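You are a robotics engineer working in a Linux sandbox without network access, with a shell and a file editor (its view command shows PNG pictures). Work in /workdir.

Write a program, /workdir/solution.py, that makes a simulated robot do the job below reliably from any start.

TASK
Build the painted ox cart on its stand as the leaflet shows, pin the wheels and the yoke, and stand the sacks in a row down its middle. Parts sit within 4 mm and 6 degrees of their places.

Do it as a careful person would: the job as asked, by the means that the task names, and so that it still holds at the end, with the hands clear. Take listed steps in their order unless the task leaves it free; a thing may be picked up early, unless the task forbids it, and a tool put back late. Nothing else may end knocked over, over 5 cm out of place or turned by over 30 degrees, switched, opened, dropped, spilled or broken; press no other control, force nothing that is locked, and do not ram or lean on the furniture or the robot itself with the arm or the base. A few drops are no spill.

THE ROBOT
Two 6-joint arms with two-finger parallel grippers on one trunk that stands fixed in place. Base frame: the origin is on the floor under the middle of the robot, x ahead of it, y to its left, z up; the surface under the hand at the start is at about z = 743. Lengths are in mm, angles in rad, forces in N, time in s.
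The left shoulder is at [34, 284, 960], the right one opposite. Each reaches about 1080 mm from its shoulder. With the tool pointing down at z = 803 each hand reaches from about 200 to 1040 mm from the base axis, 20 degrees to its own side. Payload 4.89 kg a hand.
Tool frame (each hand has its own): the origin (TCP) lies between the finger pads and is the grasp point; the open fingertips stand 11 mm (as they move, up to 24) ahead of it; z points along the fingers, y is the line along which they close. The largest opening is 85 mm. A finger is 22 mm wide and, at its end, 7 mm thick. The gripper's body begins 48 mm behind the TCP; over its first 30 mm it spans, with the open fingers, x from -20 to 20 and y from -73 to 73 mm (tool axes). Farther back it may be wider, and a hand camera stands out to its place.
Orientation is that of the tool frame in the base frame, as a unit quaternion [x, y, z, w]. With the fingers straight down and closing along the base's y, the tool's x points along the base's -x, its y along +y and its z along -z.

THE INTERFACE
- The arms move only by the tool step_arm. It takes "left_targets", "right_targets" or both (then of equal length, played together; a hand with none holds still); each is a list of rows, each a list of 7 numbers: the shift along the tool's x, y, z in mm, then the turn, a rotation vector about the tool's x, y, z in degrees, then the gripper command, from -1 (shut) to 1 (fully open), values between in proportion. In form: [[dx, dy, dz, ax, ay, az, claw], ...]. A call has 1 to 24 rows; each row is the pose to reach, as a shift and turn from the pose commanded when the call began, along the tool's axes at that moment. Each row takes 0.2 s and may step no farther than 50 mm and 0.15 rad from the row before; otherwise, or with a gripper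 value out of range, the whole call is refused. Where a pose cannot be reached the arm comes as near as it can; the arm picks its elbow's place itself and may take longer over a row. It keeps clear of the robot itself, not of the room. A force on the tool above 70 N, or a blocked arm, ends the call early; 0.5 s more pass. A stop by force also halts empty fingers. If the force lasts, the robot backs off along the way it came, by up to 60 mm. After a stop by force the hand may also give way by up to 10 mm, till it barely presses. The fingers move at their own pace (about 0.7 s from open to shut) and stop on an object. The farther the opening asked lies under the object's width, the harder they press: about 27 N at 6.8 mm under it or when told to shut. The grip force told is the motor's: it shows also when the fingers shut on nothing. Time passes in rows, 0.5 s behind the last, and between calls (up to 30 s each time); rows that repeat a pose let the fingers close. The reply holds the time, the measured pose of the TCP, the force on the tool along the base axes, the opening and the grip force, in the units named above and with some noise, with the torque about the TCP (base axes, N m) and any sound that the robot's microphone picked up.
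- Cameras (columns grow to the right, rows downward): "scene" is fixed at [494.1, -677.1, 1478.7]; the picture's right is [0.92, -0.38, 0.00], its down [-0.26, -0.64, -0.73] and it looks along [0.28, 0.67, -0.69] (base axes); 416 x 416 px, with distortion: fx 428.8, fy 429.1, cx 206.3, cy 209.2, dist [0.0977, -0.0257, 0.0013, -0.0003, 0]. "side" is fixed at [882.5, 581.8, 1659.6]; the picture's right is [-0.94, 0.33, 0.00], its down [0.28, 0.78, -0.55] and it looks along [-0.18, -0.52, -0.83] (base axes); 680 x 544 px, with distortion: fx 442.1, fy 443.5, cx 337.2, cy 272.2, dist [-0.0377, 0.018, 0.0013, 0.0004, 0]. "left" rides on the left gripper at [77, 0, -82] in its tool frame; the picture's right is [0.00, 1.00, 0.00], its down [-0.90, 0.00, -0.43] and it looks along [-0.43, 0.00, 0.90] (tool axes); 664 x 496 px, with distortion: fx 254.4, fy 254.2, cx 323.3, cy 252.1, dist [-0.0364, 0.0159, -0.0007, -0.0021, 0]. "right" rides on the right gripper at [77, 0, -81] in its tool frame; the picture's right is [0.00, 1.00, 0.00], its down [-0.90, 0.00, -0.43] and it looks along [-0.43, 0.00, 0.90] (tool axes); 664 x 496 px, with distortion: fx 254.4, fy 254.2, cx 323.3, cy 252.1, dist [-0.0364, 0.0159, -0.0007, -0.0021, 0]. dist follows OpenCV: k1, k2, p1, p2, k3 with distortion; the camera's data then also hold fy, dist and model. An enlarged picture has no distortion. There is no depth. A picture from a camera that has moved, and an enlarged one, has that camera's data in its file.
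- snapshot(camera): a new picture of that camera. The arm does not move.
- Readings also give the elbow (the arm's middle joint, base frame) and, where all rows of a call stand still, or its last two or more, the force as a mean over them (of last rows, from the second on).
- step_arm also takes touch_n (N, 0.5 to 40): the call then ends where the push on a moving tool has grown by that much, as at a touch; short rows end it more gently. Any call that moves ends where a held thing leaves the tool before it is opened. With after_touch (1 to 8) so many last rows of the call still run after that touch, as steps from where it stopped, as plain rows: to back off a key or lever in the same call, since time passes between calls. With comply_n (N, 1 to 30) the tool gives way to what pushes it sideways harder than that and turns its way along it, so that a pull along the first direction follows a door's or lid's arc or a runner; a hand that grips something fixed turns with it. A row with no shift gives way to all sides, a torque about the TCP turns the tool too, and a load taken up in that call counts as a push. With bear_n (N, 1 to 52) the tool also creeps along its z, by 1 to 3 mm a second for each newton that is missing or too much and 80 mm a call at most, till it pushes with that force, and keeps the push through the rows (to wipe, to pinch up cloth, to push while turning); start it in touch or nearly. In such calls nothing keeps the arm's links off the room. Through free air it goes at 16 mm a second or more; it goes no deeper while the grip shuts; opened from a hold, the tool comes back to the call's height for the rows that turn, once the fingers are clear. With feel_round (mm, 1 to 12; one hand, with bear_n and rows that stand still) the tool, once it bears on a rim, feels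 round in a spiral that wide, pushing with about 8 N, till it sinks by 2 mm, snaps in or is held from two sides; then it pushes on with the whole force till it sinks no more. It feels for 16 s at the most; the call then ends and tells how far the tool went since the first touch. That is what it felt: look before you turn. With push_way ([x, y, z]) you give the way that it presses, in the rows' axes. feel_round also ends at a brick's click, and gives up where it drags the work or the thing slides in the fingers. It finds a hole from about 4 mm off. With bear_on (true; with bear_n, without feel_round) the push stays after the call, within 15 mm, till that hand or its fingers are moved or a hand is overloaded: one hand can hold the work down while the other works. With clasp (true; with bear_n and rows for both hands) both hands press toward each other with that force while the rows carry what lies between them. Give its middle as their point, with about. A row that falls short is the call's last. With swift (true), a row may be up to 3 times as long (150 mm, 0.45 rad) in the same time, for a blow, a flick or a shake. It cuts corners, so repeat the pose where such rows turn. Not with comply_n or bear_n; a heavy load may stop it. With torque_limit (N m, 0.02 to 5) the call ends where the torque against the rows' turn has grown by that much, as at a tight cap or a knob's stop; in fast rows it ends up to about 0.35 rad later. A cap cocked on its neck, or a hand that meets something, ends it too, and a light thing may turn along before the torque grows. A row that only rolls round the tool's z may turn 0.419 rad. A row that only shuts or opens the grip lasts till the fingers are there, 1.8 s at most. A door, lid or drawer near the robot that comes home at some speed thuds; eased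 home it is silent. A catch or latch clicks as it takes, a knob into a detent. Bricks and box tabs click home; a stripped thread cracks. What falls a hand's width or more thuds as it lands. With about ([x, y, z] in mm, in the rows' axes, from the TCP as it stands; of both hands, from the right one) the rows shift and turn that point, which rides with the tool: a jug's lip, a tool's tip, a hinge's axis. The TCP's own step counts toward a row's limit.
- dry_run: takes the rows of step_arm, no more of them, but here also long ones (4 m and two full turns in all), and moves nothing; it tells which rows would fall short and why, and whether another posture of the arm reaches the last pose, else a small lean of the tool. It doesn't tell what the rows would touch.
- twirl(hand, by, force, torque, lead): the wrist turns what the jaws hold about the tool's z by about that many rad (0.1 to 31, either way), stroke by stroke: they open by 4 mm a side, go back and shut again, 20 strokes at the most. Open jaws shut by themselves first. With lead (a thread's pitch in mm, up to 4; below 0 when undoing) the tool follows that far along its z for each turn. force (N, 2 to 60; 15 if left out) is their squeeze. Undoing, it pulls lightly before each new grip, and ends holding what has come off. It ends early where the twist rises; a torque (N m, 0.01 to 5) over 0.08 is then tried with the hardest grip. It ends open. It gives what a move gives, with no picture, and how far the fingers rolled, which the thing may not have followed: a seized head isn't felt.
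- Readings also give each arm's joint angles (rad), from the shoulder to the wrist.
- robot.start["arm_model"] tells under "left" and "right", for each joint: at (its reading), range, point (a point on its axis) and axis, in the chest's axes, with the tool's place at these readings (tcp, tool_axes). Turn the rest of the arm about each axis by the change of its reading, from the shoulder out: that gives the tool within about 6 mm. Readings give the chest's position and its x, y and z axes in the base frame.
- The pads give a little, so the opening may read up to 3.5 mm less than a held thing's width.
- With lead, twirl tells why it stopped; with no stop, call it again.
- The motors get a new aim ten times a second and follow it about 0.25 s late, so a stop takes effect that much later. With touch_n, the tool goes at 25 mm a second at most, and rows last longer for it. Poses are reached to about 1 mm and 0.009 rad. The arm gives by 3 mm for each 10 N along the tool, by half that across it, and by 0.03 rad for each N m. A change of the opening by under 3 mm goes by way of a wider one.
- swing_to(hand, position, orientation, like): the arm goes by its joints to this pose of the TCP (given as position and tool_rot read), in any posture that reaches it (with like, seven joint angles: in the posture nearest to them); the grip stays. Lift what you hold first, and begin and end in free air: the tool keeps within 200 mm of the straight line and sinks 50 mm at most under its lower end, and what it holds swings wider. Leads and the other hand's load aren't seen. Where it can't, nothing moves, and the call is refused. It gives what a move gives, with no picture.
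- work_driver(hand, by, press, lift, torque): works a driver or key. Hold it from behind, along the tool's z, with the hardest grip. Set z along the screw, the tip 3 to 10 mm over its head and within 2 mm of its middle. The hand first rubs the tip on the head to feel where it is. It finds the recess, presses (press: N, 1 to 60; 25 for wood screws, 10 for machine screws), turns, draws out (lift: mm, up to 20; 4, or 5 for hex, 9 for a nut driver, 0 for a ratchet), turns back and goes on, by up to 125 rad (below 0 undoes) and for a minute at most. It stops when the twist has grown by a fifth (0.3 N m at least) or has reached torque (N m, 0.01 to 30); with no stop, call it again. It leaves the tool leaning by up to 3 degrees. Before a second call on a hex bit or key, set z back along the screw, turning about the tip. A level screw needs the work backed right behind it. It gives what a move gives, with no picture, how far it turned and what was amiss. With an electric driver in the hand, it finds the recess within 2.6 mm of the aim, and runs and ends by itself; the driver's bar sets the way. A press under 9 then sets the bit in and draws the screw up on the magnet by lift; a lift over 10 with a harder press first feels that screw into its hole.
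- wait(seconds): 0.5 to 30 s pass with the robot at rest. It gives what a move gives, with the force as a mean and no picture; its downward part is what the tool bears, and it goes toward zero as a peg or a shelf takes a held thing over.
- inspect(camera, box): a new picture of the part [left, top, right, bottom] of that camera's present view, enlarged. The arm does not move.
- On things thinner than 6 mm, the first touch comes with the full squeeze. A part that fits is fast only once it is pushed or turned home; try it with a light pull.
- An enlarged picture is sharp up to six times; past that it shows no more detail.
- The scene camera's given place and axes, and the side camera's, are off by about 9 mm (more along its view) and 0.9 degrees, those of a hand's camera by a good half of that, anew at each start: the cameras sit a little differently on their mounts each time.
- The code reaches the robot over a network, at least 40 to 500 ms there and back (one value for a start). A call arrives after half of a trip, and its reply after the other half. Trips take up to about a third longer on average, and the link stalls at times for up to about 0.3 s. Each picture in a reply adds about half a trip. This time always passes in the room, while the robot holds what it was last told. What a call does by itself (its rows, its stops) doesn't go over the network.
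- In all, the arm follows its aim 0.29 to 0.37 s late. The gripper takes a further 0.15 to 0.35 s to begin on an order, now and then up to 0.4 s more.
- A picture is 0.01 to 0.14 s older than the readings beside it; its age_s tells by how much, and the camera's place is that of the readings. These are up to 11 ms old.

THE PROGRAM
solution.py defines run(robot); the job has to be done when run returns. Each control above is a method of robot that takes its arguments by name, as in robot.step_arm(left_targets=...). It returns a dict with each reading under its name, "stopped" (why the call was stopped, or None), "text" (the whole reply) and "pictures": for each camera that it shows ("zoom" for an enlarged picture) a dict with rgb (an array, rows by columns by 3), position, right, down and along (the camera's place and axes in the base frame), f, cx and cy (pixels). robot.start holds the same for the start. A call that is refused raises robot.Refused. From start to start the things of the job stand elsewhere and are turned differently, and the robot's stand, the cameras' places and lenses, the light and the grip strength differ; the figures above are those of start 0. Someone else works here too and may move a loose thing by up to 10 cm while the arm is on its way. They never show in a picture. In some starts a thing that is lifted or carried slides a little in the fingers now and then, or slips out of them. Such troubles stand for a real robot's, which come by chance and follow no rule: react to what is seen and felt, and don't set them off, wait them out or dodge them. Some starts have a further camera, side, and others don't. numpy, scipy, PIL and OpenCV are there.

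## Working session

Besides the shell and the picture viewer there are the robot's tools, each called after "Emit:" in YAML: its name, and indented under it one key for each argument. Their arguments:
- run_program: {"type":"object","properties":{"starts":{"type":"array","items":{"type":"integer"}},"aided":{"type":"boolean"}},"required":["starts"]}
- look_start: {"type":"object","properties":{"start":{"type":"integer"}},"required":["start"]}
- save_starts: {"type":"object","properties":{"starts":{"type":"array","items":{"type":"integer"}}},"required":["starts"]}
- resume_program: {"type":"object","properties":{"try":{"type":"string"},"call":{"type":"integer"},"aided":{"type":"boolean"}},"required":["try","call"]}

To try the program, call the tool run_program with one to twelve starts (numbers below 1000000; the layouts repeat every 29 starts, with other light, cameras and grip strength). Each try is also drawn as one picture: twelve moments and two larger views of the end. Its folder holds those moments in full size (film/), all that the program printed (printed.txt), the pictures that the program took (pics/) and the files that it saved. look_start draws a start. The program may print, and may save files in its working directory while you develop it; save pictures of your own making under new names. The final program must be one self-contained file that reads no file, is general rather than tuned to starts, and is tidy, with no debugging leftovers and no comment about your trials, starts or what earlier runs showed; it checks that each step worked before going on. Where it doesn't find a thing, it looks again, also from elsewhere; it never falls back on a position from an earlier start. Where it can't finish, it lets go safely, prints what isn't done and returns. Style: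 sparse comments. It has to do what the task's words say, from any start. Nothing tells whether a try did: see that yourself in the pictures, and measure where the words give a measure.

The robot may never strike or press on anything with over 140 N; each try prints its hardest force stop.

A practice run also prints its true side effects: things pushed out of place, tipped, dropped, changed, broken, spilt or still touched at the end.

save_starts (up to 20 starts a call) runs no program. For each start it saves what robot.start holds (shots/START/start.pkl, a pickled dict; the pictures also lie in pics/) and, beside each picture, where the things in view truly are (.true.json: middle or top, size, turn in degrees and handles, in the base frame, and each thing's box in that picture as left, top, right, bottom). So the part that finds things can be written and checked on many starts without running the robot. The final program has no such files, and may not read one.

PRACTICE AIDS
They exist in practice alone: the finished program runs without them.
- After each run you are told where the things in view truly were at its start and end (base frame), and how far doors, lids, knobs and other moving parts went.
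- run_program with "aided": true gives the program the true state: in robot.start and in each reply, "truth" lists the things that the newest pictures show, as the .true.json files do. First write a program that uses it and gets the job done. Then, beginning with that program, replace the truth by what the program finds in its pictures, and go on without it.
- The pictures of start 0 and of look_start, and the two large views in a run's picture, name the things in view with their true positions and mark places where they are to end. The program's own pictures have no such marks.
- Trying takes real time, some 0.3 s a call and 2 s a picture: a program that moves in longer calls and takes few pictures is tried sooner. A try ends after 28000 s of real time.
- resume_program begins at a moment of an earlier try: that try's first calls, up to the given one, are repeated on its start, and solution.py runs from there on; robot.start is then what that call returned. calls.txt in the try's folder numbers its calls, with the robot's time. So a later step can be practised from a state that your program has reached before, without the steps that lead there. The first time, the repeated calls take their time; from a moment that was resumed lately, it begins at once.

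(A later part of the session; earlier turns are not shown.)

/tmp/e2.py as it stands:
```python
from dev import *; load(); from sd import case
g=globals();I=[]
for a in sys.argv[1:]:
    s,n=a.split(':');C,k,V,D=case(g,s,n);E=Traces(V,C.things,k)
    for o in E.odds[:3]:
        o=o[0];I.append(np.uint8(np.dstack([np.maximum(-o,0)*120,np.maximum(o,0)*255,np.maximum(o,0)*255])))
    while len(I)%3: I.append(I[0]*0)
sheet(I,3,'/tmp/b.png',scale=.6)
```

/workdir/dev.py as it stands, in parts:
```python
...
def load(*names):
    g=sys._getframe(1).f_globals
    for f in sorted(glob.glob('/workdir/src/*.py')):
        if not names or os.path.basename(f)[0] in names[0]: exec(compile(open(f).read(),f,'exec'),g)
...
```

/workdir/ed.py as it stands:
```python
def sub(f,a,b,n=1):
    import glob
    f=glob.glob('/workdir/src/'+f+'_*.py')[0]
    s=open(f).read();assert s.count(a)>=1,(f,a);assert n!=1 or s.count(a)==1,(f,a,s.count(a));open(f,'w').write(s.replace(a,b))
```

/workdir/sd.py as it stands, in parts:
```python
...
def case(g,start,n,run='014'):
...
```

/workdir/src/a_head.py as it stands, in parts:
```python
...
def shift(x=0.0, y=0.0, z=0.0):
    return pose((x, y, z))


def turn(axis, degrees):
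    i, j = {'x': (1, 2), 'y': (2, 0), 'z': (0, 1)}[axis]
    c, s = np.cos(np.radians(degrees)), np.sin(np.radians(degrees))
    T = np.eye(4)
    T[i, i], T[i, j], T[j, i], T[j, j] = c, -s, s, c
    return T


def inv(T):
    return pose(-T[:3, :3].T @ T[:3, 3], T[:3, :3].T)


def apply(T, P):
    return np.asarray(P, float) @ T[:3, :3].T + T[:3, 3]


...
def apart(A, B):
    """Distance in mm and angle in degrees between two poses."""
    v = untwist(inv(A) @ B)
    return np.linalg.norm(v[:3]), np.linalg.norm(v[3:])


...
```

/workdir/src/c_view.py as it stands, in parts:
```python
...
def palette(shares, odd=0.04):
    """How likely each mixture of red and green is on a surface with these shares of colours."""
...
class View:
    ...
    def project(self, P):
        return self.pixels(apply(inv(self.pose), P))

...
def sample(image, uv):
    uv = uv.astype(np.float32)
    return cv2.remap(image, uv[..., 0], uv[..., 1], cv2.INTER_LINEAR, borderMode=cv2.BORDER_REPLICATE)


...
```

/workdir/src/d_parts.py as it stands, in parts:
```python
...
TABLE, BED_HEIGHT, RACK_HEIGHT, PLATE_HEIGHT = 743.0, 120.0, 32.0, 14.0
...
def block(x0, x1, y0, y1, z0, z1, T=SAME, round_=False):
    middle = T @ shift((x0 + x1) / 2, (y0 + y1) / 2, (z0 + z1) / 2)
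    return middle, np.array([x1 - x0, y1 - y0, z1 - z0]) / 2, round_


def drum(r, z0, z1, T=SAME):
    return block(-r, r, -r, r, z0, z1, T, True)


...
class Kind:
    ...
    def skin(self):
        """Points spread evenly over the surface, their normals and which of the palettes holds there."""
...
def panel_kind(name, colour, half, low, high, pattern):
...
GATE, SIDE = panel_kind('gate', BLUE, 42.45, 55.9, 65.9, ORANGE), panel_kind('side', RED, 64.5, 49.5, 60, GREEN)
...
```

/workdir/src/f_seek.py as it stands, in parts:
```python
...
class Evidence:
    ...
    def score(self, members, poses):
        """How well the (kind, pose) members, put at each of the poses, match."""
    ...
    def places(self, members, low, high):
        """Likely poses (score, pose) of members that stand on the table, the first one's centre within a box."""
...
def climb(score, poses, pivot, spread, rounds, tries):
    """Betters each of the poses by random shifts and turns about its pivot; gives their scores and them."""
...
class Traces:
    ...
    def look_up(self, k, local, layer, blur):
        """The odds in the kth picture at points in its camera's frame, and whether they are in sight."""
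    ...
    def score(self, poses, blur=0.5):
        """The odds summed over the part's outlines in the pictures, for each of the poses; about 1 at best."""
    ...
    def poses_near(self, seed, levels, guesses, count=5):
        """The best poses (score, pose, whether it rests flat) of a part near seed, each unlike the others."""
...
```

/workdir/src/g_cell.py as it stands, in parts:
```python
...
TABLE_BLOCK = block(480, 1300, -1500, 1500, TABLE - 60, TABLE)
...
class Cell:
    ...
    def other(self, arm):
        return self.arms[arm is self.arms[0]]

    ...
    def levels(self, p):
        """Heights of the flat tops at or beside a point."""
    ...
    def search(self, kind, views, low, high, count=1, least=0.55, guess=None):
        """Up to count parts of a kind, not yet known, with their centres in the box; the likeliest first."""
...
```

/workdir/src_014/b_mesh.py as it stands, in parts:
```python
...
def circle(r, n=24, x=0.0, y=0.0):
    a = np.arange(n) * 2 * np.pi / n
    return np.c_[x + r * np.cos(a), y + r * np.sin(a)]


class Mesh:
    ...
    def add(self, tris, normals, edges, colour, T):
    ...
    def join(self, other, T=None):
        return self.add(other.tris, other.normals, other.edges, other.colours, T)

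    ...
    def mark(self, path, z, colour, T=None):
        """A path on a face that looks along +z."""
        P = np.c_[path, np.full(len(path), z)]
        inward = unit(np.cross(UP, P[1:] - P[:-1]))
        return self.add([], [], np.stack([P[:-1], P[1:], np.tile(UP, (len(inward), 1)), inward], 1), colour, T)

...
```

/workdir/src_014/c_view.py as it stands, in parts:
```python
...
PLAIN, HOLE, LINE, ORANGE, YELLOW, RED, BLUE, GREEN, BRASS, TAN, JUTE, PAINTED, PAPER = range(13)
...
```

View /tmp/b.png

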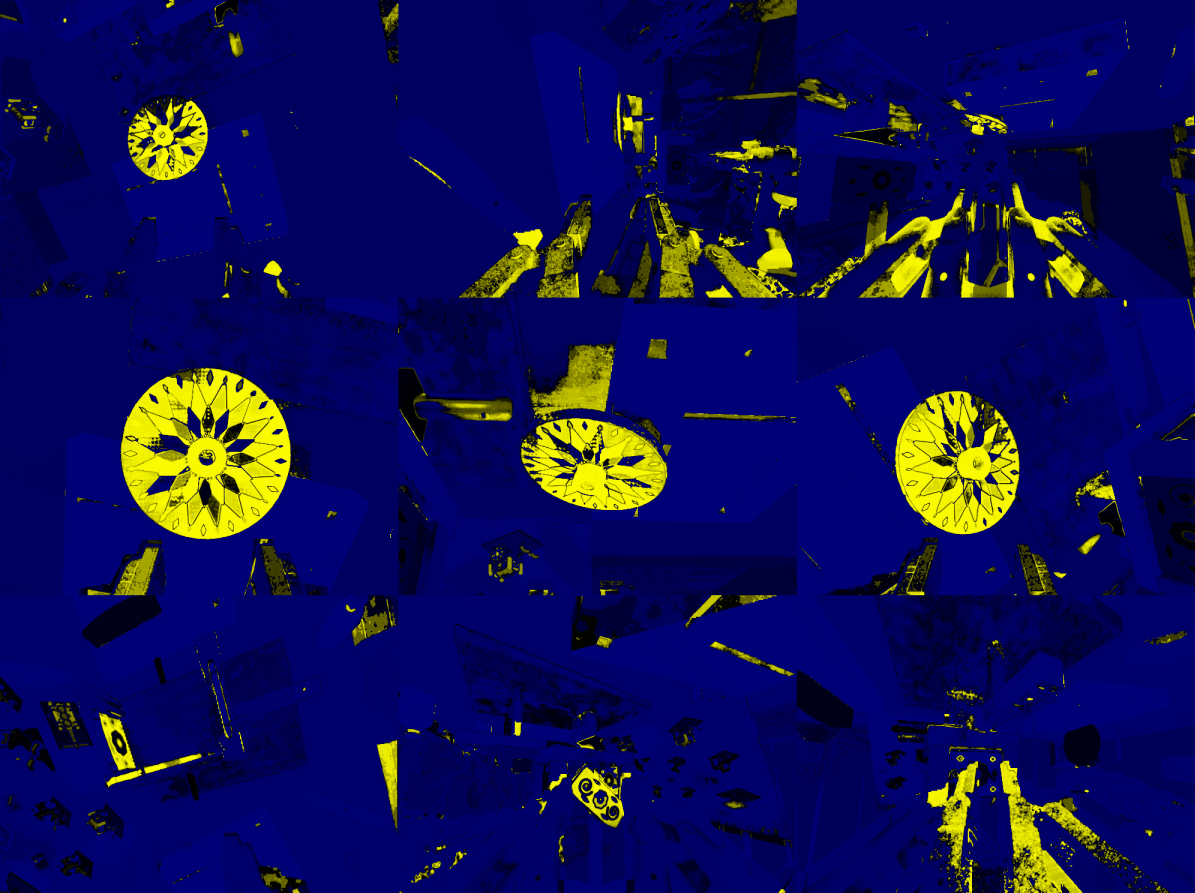

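```bash
cd /workdir && cat > /tmp/ed2.py <<'E'
from ed import sub
sub('b',"self.edges, self.colours = np.zeros((0, 4, 3)), np.zeros(0, int)","self.edges, self.colours, self.marks = np.zeros((0, 4, 3)), np.zeros(0, int), np.zeros(0, bool)")
sub('b',"""        corners = np.concatenate([self.tris""","""        self.marks = np.concatenate([self.marks, np.full(len(edges), not len(tris))])
        corners = np.concatenate([self.tris""")
sub('b','''    def join(self, other, T=None):
        return self.add(other.tris, other.normals, other.edges, other.colours, T)

''','')
sub('b','''"""A path on a face that looks along +z."""''','''"""A path on a face that looks along +z, with the colour to its right."""''')
sub('c',"    mark = np.isin(mesh.colours, (HOLE, LINE))\n    keep = np.where(mark, f1 > 0.1, rim | crease)","    keep = np.where(mesh.marks, f1 > 0.1, rim | crease)")
sub('c',"np.where(rim | mark, mesh.colours, PLAIN)","np.where(rim | mesh.marks, mesh.colours, PLAIN)")
sub('d',"shares=None, underside=None):","coats=None):")
sub('d',"[palette(each) for each in (shares or {colour: 1}, underside) if each]","[palette(shares) for shares in coats or [{colour: 1}]]")
sub('d',"(N[chosen, 2] < -0.5) * (len(self.palettes) - 1)","np.digitize(-N[chosen, 2], (-0.5, 0.5)) % len(self.palettes)")
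sub('d',"shares={ORANGE: 0.4, MAROON: 0.5, GREEN: 0.05, GREY: 0.05}","coats=[{ORANGE: 0.4, MAROON: 0.5, GREEN: 0.05, GREY: 0.05}]")
sub('d',"shares={PAPER: 0.7, MAROON: 0.12, RED: 0.1, ORANGE: 0.03, GREEN: 0.02, YELLOW: 0.02, BLUE: 0.01}","coats=[{PAPER: 0.7, MAROON: 0.12, RED: 0.1, ORANGE: 0.03, GREEN: 0.02, YELLOW: 0.02, BLUE: 0.01}]")
sub('d',"shares={colour: 0.75, YELLOW: 0.1, GREY: 0.08, pattern: 0.05}","coats=[{colour: 0.7, YELLOW: 0.1, GREY: 0.06, **pattern}]")
sub('d',"GATE, SIDE = panel_kind('gate', BLUE, 42.45, 55.9, 65.9, ORANGE), panel_kind('side', RED, 64.5, 49.5, 60, GREEN)","GATE = panel_kind('gate', BLUE, 42.45, 55.9, 65.9, {RED: 0.12, ORANGE: 0.06, MAROON: 0.06})\nSIDE = panel_kind('side', RED, 64.5, 49.5, 60, {GREEN: 0.04, ORANGE: 0.04})")
sub('d',"shares={RED: 0.4, BLUE: 0.25, YELLOW: 0.13, GREY: 0.15, GREEN: 0.07}, underside={RED: 1}","coats=[{RED: 0.4, BLUE: 0.25, YELLOW: 0.13, GREY: 0.15, GREEN: 0.07}, {GREY: 0.7, BLUE: 0.3}, {RED: 1}]")
sub('d',"shares={JUTE: 0.93, RED: 0.05}","coats=[{JUTE: 0.93, RED: 0.05}]")
sub('d',"""    blocks = [drum(65, 0, 10), drum(14, 10, 24)]
""","""    tyre = circle(64.5, 48)[np.arange(48, -1, -1) % 48]
    mesh.mark(tyre, 9.6, RED).mark(tyre, 0, RED, turn('x', 180))
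    blocks = [drum(65, 0, 10), drum(14, 10, 24)]
""")
sub('c',"BLUE: (32, 31.5, 11, 29, 1.7)","BLUE: (34, 31.5, 11, 29, 1.7)")
sub('f',"""            self.depths.append(np.pad(depth[1:-1, 1:-1], 1))
            self.odds.append(odds)""","""            self.depths.append(np.pad(depth[1:-1, 1:-1], 1))
            self.odds.append(odds * (index < len(known)))""")
sub('f',"odds, told = np.sum([self.look_up(k, apply(inv(view.pose), P), 0, self.kind.size / 6)","odds, told = np.sum([self.look_up(k, apply(inv(view.pose), P), 0, self.kind.size / 6)")
E
./py /tmp/ed2.py; sed -i 's/M=g\[.Mesh.\]();M.__dict__.update(m)/M=g["Mesh"]();M.__dict__.update(m)/' sd.py; ./py st.py 20:418 20:424 21:397; cat > /tmp/rect2.py <<'E'
from dev import *; load(); from sd import case
def note(*a): pass
g=globals();C,k,V,D=case(g,20,424);T=C.search(*D['args'])[0].at;I=[]
for v in V:
    X,Y=np.meshgrid(np.arange(-70,70,.25),np.arange(-70,70,.25));P=np.stack([X,Y,np.full_like(X,9.6)],-1)
    im=np.uint8(sample(v.rgb,v.project(apply(T,P))).clip(0,255)[...,::-1]).copy()
    for a in np.arange(0,6.28,.2): cv2.circle(im,(int(280+260*np.cos(a)),int(280+260*np.sin(a))),1,(0,255,0),-1)
    I.append(im)
cv2.imwrite('/tmp/b.png',np.hstack(I))
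E
./py /tmp/rect2.py
```

```text
  judge False 0.41 0.29 10.21 [849.53 150.76 768.14] [-0.04 -0.4   0.91]
  judge False 0.5 0.25 2.4 [847.63 157.63 786.08] [ 0.12 -0.22  0.97]
  judge False 0.41 0.19 13.72 [846.31 163.76 778.11] [-0.08  0.07  0.99]
  judge False 0.45 -0.03 0 [845.15 157.7  784.32] [-0.16  0.21 -0.97]
seed wheel [845.7  158.66 789.07] [0.55 0.26 0.21 0.  ]
  judge True 0.17 0.09 7.61 [765.79 -47.66 769.03] [ 0. -0.  1.]
  judge True 0.25 0.08 0.01 [788.09 -49.26 769.02] [ 0. -0.  1.]
  judge False 0.28 0.09 16.05 [794.16   2.63 757.77] [0.   0.33 0.94]
  judge False 0.12 0.11 8.86 [820.6  -29.17 760.61] [0.2  0.17 0.97]
seed wheel [790.41   2.01 770.64] [ 0.25  0.04  0.02 -0.08]
20:418 wheel w3 new 1.8/1 | old 13.4/75 | 1s
  judge False 0.71 0.69 0 [848.35 157.38 785.14] [-0.01 -0.23  0.97]
  judge False 0.3 0.12 27.06 [845.28 146.98 779.23] [-0.45 -0.89  0.04]
  judge False 0.38 0.24 5.63 [849.99 160.73 775.19] [-0.05  0.27 -0.96]
seed wheel [824.82 174.96 799.32] [1.06 0.34 0.06]
20:424 wheel c3 new 0.9/0 | old 3.9/161 | 1s
  judge False 0.43 0.12 5.69 [844.77  43.04 906.25] [ 0.53 -0.1  -0.84]
  judge False 0.3 0.11 7.8 [847.17  38.93 879.37] [ 0.98 -0.13 -0.17]
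  judge False 0.4 0.09 8.96 [831.07  43.49 906.04] [-0.46  0.12  0.88]
  judge False 0.39 0.1 5.28 [856.17  39.49 878.5 ] [-0.99  0.11  0.03]
  judge False 0.16 0.09 8.32 [836.96  -2.06 903.26] [ 0.71 -0.13 -0.69]
  judge False 0.44 -0.01 0.0 [837.04  42.89 892.18] [0.06 0.04 1.  ]
  judge False 0.47 0.05 8.04 [844.82  43.35 905.78] [-0.52  0.08  0.85]
seed side [827.19  42.25 883.47] [0.32 0.22 0.13 0.11]
  judge False 0.18 0.11 1.7 [875.17  -7.06 917.69] [ 0.61  0.04 -0.79]
  judge False 0.19 0.08 0.06 [881.22 -22.71 938.3 ] [ 0.66 -0.22 -0.72]
  judge False 0.39 0.13 4.0 [861.59  42.18 912.41] [-0.11  0.06  0.99]
  judge False 0.44 0.06 6.83 [867.16  42.1  914.82] [ 0.27 -0.08 -0.96]
  judge False 0.23 0.1 2.43 [874.24  -2.5  916.57] [-0.42  0.24  0.88]
  judge False 0.44 -0.01 0.0 [837.04  42.89 892.18] [0.06 0.04 1.  ]
  judge False 0.42 0.05 6.52 [862.39  42.12 912.41] [ 0.11 -0.06 -0.99]
seed side [877.76  36.63 939.65] [0.33 0.17 0.16 0.15]
  judge False 0.18 0.09 0 [882.85 -28.27 934.45] [ 0.5  -0.36 -0.79]
  judge False 0.21 0.08 14.86 [916.97 -44.68 966.02] [-0.38  0.33  0.86]
  judge False 0.17 0.1 19.28 [888.72 -35.5  944.26] [-0.58  0.39  0.72]
  judge False 0.26 0.08 0 [905.67 -36.26 958.51] [ 0.45 -0.32 -0.83]
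  judge False 0.32 0.08 0 [902.5   -4.13 903.55] [ 0.29  0.93 -0.22]
seed side [922.71 -36.41 950.89] [ 0.25  0.2   0.16 -0.03]
seed side [647.39 109.68 956.51] []
21:397 side w3 new 24.7/34 | old 138.1/103 37.6/41 | 2s
```

View /tmp/b.png

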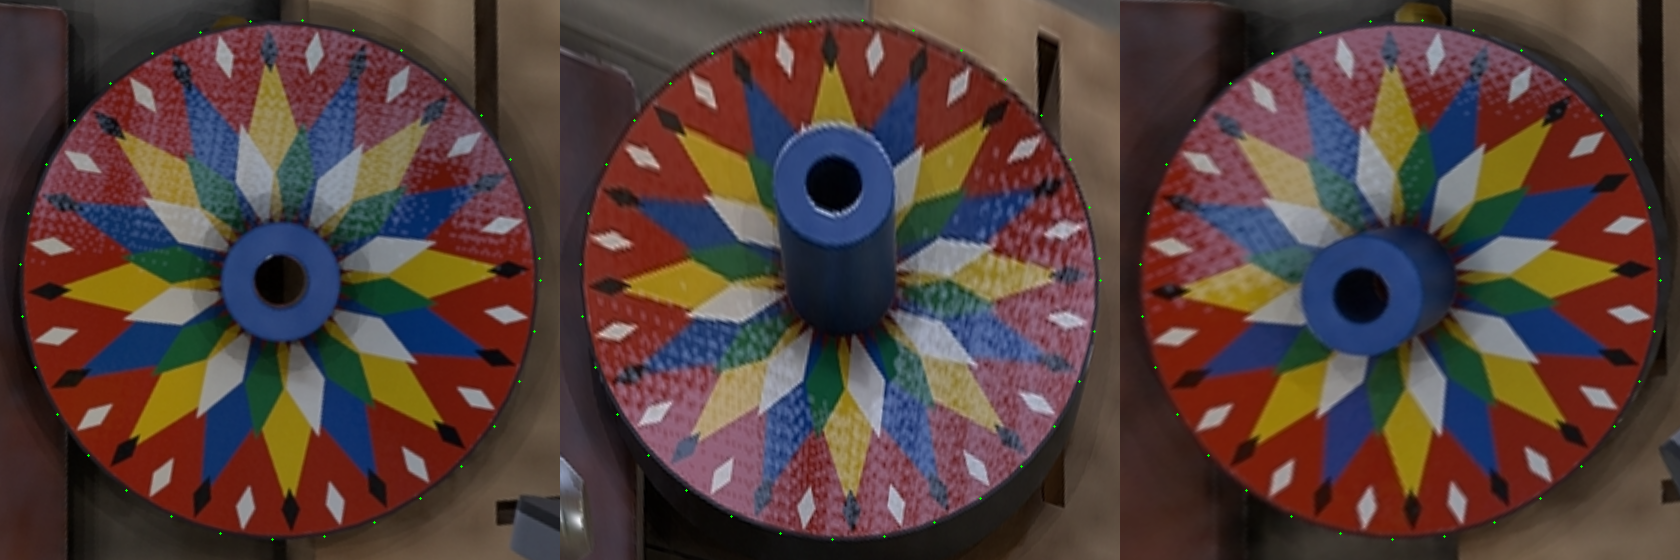

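```bash
cd /workdir && sed -i 's/tyre = circle(64.5, 48)/tyre = circle(64.1, 48)/' src/d_parts.py && (./py st.py all 0 > /tmp/s0.txt 2>&1 & ./py st.py all 1 > /tmp/s1.txt 2>&1; wait; cat /tmp/s0.txt /tmp/s1.txt)
```

```text
2:0642 wheel c2 new 5.2/4 | old 2.6/162 | 1s
2:0765 yoke w3 new 2.2/17 337.9/122 | old 3.8/58 400.6/91 | 2s
20:0077 stake w3 new 9.6/21 | old 1.9/0 | 1s
20:0164 stake c2 new 17.6/0 | old 17.5/0 | 2s
20:1386 pin w8 new 295.6/79 203.5/29 | old 208.5/0 293.0/36 | 4s
21:0104 stake w3 new 18.8/56 | old 6.2/22 | 2s
21:0397 side w3 new 24.7/34 | old 138.1/103 37.6/41 | 2s
21:0433 side w8 new 643.8/49 743.8/21 | old 26.1/41 | 3s
21:0538 side w8 new 22.8/0 | old - | 3s
21:1359 wheel c2 new - | old 0.3/0 | 1s
21:1591 pin w3 new 5.9/11 172.7/31 | old 2.5/0 302.7/3 | 2s
3:0620 side w3 new 8.4/18 | old 27.0/18 | 1s
3:0949 wheel c2 new 4.8/4 | old 12.4/13 | 0s
new, old, all [42 40 55]
2:0344 side w3 new - | old 40.4/40 | 1s
2:0630 wheel w3 new 5.1/4 | old 370.6/90 31.4/0 | 1s
20:0483 wheel w8 new 3.4/13 | old 35.3/152 | 3s
20:1358 pin w3 new - | old 218.5/8 | 2s
21:0518 side w3 new 24.7/0 | old - | 1s
21:1379 wheel w3 new 11.3/2 205.9/58 | old 14.4/180 | 1s
21:1472 wheel c2 new 4.8/4 | old 16.6/178 | 1s
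3:0232 gate w3 new 5.3/9 131.9/2 | old 8.1/0 | 2s
3:0473 side w3 new 10.3/23 | old 10.2/23 | 2s
3:0609 side c2 new - | old - | 1s
3:0893 side w3 new 6.0/0 | old 13.0/0 | 1s
3:0944 wheel w3 new 9.5/4 | old 7.3/5 280.0/48 | 1s
new, old, all [42 32 54]
```

```bash
cd /workdir && ./py st.py 2:642 21:1359 3:609 2:344 21:518 | grep -v "^  judge.* 0.[012]" 
```

```text
seed wheel [840.36 272.63 792.45] [0.67 0.41 0.23]
  judge False 0.36 0.63 13.7 [850.3  281.63 779.11] [-0.21 -0.06  0.98]
  judge False 0.74 0.3 12.45 [868.19 289.08 772.63] [-0.  0. -1.]
seed wheel [837.07 278.56 779.95] [0.59 0.54 0.38 0.23]
2:642 wheel c2 new 5.2/4 | old 2.6/162 | 1s
  judge False 0.35 0.81 6.88 [883.27 208.67 781.26] [-0.05 -0.01  1.  ]
  judge False 0.3 -0.1 0 [889.61 214.18 785.91] [-0.01  0.   -1.  ]
  judge False 0.37 0.3 12.32 [883.8  209.66 773.11] [-0.04  0.   -1.  ]
seed wheel [856.23 219.1  788.06] [0.55 0.22 0.21 0.  ]
  judge False 0.38 0.76 6.99 [883.33 209.65 781.12] [-0.05 -0.02  1.  ]
  judge False 0.3 -0.1 0 [889.61 214.18 785.91] [-0.01  0.   -1.  ]
seed wheel [889.8  215.81 793.99] [0.54 0.24 0.  ]
21:1359 wheel c2 new - | old 0.3/0 | 1s
  judge False 0.42 0.5 7.17 [ 650.45 -171.29  750.72] [0.05 0.92 0.38]
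  judge False 0.36 0.5 26.59 [ 670.75 -165.14  742.62] [0.21 0.75 0.63]
  judge False 0.49 0.32 10.42 [ 649.05 -170.04  754.3 ] [-0.05 -0.95 -0.32]
seed side [ 645.45 -175.82  747.17] [0.45 0.35 0.31 0.12]
  judge False 0.34 0.47 25.19 [ 667.29 -176.64  744.95] [0.29 0.78 0.56]
  judge False 0.3 0.38 27.86 [ 684.52 -177.42  729.53] [-0.39 -0.85 -0.36]
seed side [ 712.87 -192.68  724.7 ] [0.28 0.19 0.11 0.1 ]
  judge False 0.31 0.44 27.28 [ 670.95 -173.28  734.65] [0.44 0.75 0.49]
  judge False 0.34 0.58 21.95 [ 670.22 -175.59  739.16] [-0.11 -0.86 -0.5 ]
  judge False 0.38 0.52 19.22 [ 649.91 -173.92  748.24] [0.12 0.84 0.52]
  judge False 0.32 0.38 16.99 [ 649.59 -173.99  747.65] [-0.14 -0.84 -0.52]
seed side [ 687.54 -161.83  755.55] [0.34 0.33 0.23 0.22]
3:609 side c2 new - | old - | 2s
seed side [936.06 -62.6  765.47] [0.2  0.18 0.16 0.15]
seed side [891.11  16.06 799.19] [0.25 0.22 0.2  0.18]
seed side [ 649.51 -174.97  754.24] []
seed side [767.5   -0.79 827.28] []
2:344 side w3 new - | old 40.4/40 | 2s
seed side [835.15  -0.13 889.08] [0.57 0.5  0.45 0.27]
seed side [655.36  27.97 967.75] []
21:518 side w3 new 24.7/0 | old - | 1s
```

View /tmp/a.png

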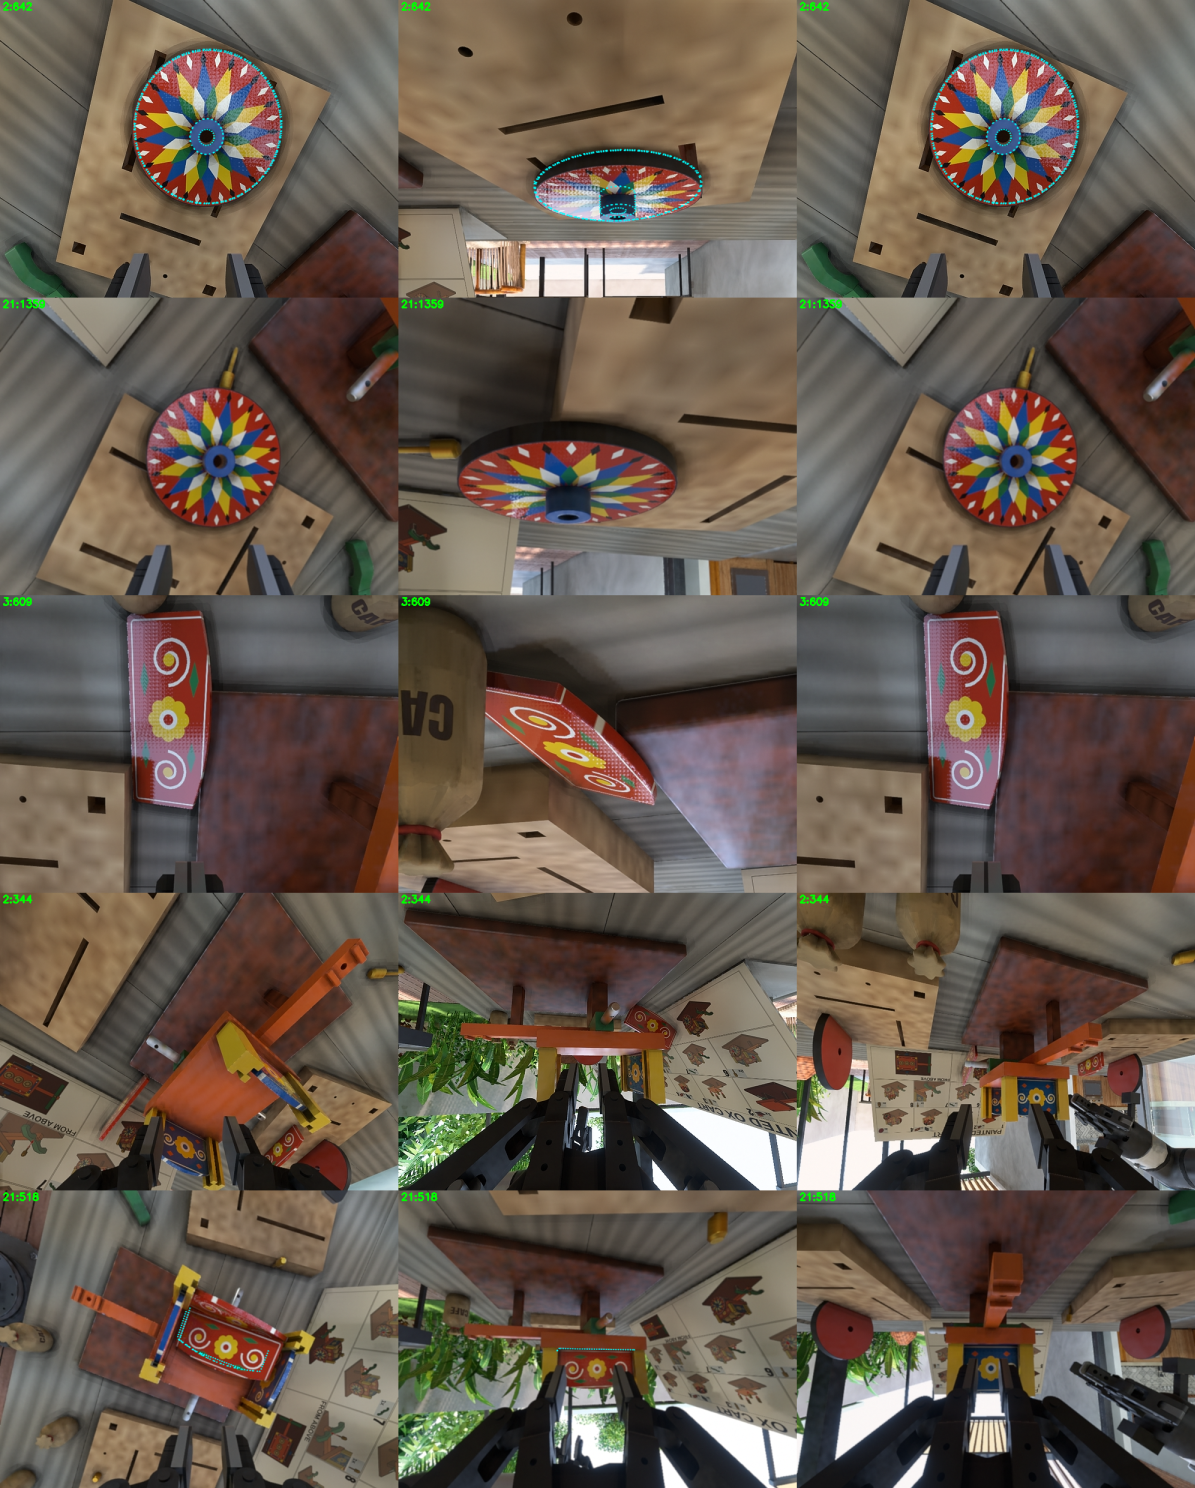

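```bash
cd /workdir && cat > /tmp/ed3.py <<'E'
from ed import sub
sub('d','''        places, chosen, gaps = np.c_[P, N * self.radius / 4], [], np.full(len(P), np.inf)
        for _ in range(160):
            chosen.append(gaps.argmax())
            gaps = np.minimum(gaps, np.linalg.norm(places - places[chosen[-1]], axis=1))
        return np.float32(P[chosen])''','''        chosen = spread_out(np.c_[P, N * self.radius / 4], 160)
        return np.float32(P[chosen])''')
sub('d','''def depth_in(blocks, P):''','''def spread_out(P, count):
    """Indices of so many of the points, as far apart as can be."""
    chosen, gaps = [], np.linalg.norm(P - P.mean(0), axis=1) + 1e4
    for _ in range(count):
        chosen.append(gaps.argmax())
        gaps = np.minimum(gaps, np.linalg.norm(P - P[chosen[-1]], axis=1))
    return chosen


def depth_in(blocks, P):''')
sub('f','''        rests = [shift(z=level) @ rest for level''','''        solid = [b for b in solid if depth_in([b], seed[None])[0] < 1.6 * kind.radius] + [TABLE_BLOCK]
        probes = kind.skin[0][:30]

        def merit(poses):
            P = probes @ poses[:, :3, :3].swapaxes(1, 2) + poses[:, None, :3, 3]
            gap = depth_in(solid, P.reshape(-1, 3)).reshape(len(poses), -1).min(1)
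            return self.score(poses, blur) - 0.025 * np.maximum(-gap - 1, 0) - 0.005 * np.maximum(gap - 6, 0)

        rests = [shift(z=level) @ rest for level''')
sub('f',"def poses_near(self, seed, levels, guesses, count=5):","def poses_near(self, seed, solid, levels, guesses, count=5):")
sub('f',"climb(lambda poses: self.score(poses, blur), np.array","climb(merit, np.array")
sub('f',"poses[np.argsort(-self.score(poses, blur))[:4 if flat else 30]]","poses[np.argsort(-merit(poses))[:4 if flat else 30]]")
sub('f',"""                if len(options) < keep and all(np.any(np.greater(kind.apart(T, other), (kind.radius / 4, 20))) for _, other, _ in options):""",
"""                if len(options) < keep and all(np.any(np.greater(kind.apart(T, other), (kind.radius / 8, 12)))
                                               for _, other, rests in options if rests == flat):""")
sub('g',"traces.poses_near(seed, self.levels(seed), guesses)","traces.poses_near(seed, [b for t in self.things for b in t.blocks()], self.levels(seed), guesses)")
sub('g','''TABLE_BLOCK = block(480, 1300, -1500, 1500, TABLE - 60, TABLE)
''','')
sub('d','''def drum(r''','''TABLE_BLOCK = block(480, 1300, -1500, 1500, TABLE - 60, TABLE)


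def drum(r''')
sub('g',"(5, 3, 2, 1, 0.7))","(6, 4, 2.5, 1.5, 1, 0.7))")
E
./py /tmp/ed3.py; (./py st.py all 0 > /tmp/s0.txt 2>&1 & ./py st.py all 1 > /tmp/s1.txt 2>&1; wait; cat /tmp/s0.txt /tmp/s1.txt);  ./py /tmp/e2.py 3:609 21:518 20:164 20:1358
```

```text
2:0765 yoke w3 new 2.6/33 334.1/122 | old 3.8/58 400.6/91 | 2s
20:0077 stake w3 new 15.8/0 | old 1.9/0 | 2s
20:0164 stake c2 new 17.6/0 | old 17.5/0 | 2s
20:1386 pin w8 new 296.9/78 | old 208.5/0 293.0/36 | 4s
21:0104 stake w3 new 4.6/21 27.4/22 | old 6.2/22 | 3s
21:0321 gate w3 new 3.0/90 | old 1.0/4 280.5/105 | 2s
21:0397 side w3 new - | old 138.1/103 37.6/41 | 3s
21:0433 side w8 new 652.4/49 637.0/50 | old 26.1/41 | 3s
21:0538 side w8 new 6.1/27 546.3/68 | old - | 4s
21:1591 pin w3 new 2.8/12 174.3/16 | old 2.5/0 302.7/3 | 2s
new, old, all [45 40 55]
2:0344 side w3 new 6.5/126 | old 40.4/40 | 3s
20:0418 wheel w3 new 5.7/2 | old 13.4/75 | 2s
20:1358 pin w3 new 171.2/0 202.1/23 | old 218.5/8 | 2s
20:1567 yoke w3 new 2.2/51 | old 3.4/12 311.2/70 | 2s
20:1737 pin c2 new 45.4/17 | old 1.0/0 | 2s
21:0411 side c2 new - | old - | 3s
21:0518 side w3 new 10.1/22 | old - | 2s
3:0232 gate w3 new 11.7/3 | old 8.1/0 | 2s
3:0650 side w8 new 10.6/18 744.7/18 | old 7.0/21 308.4/28 | 4s
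new, old, all [45 32 54]
```

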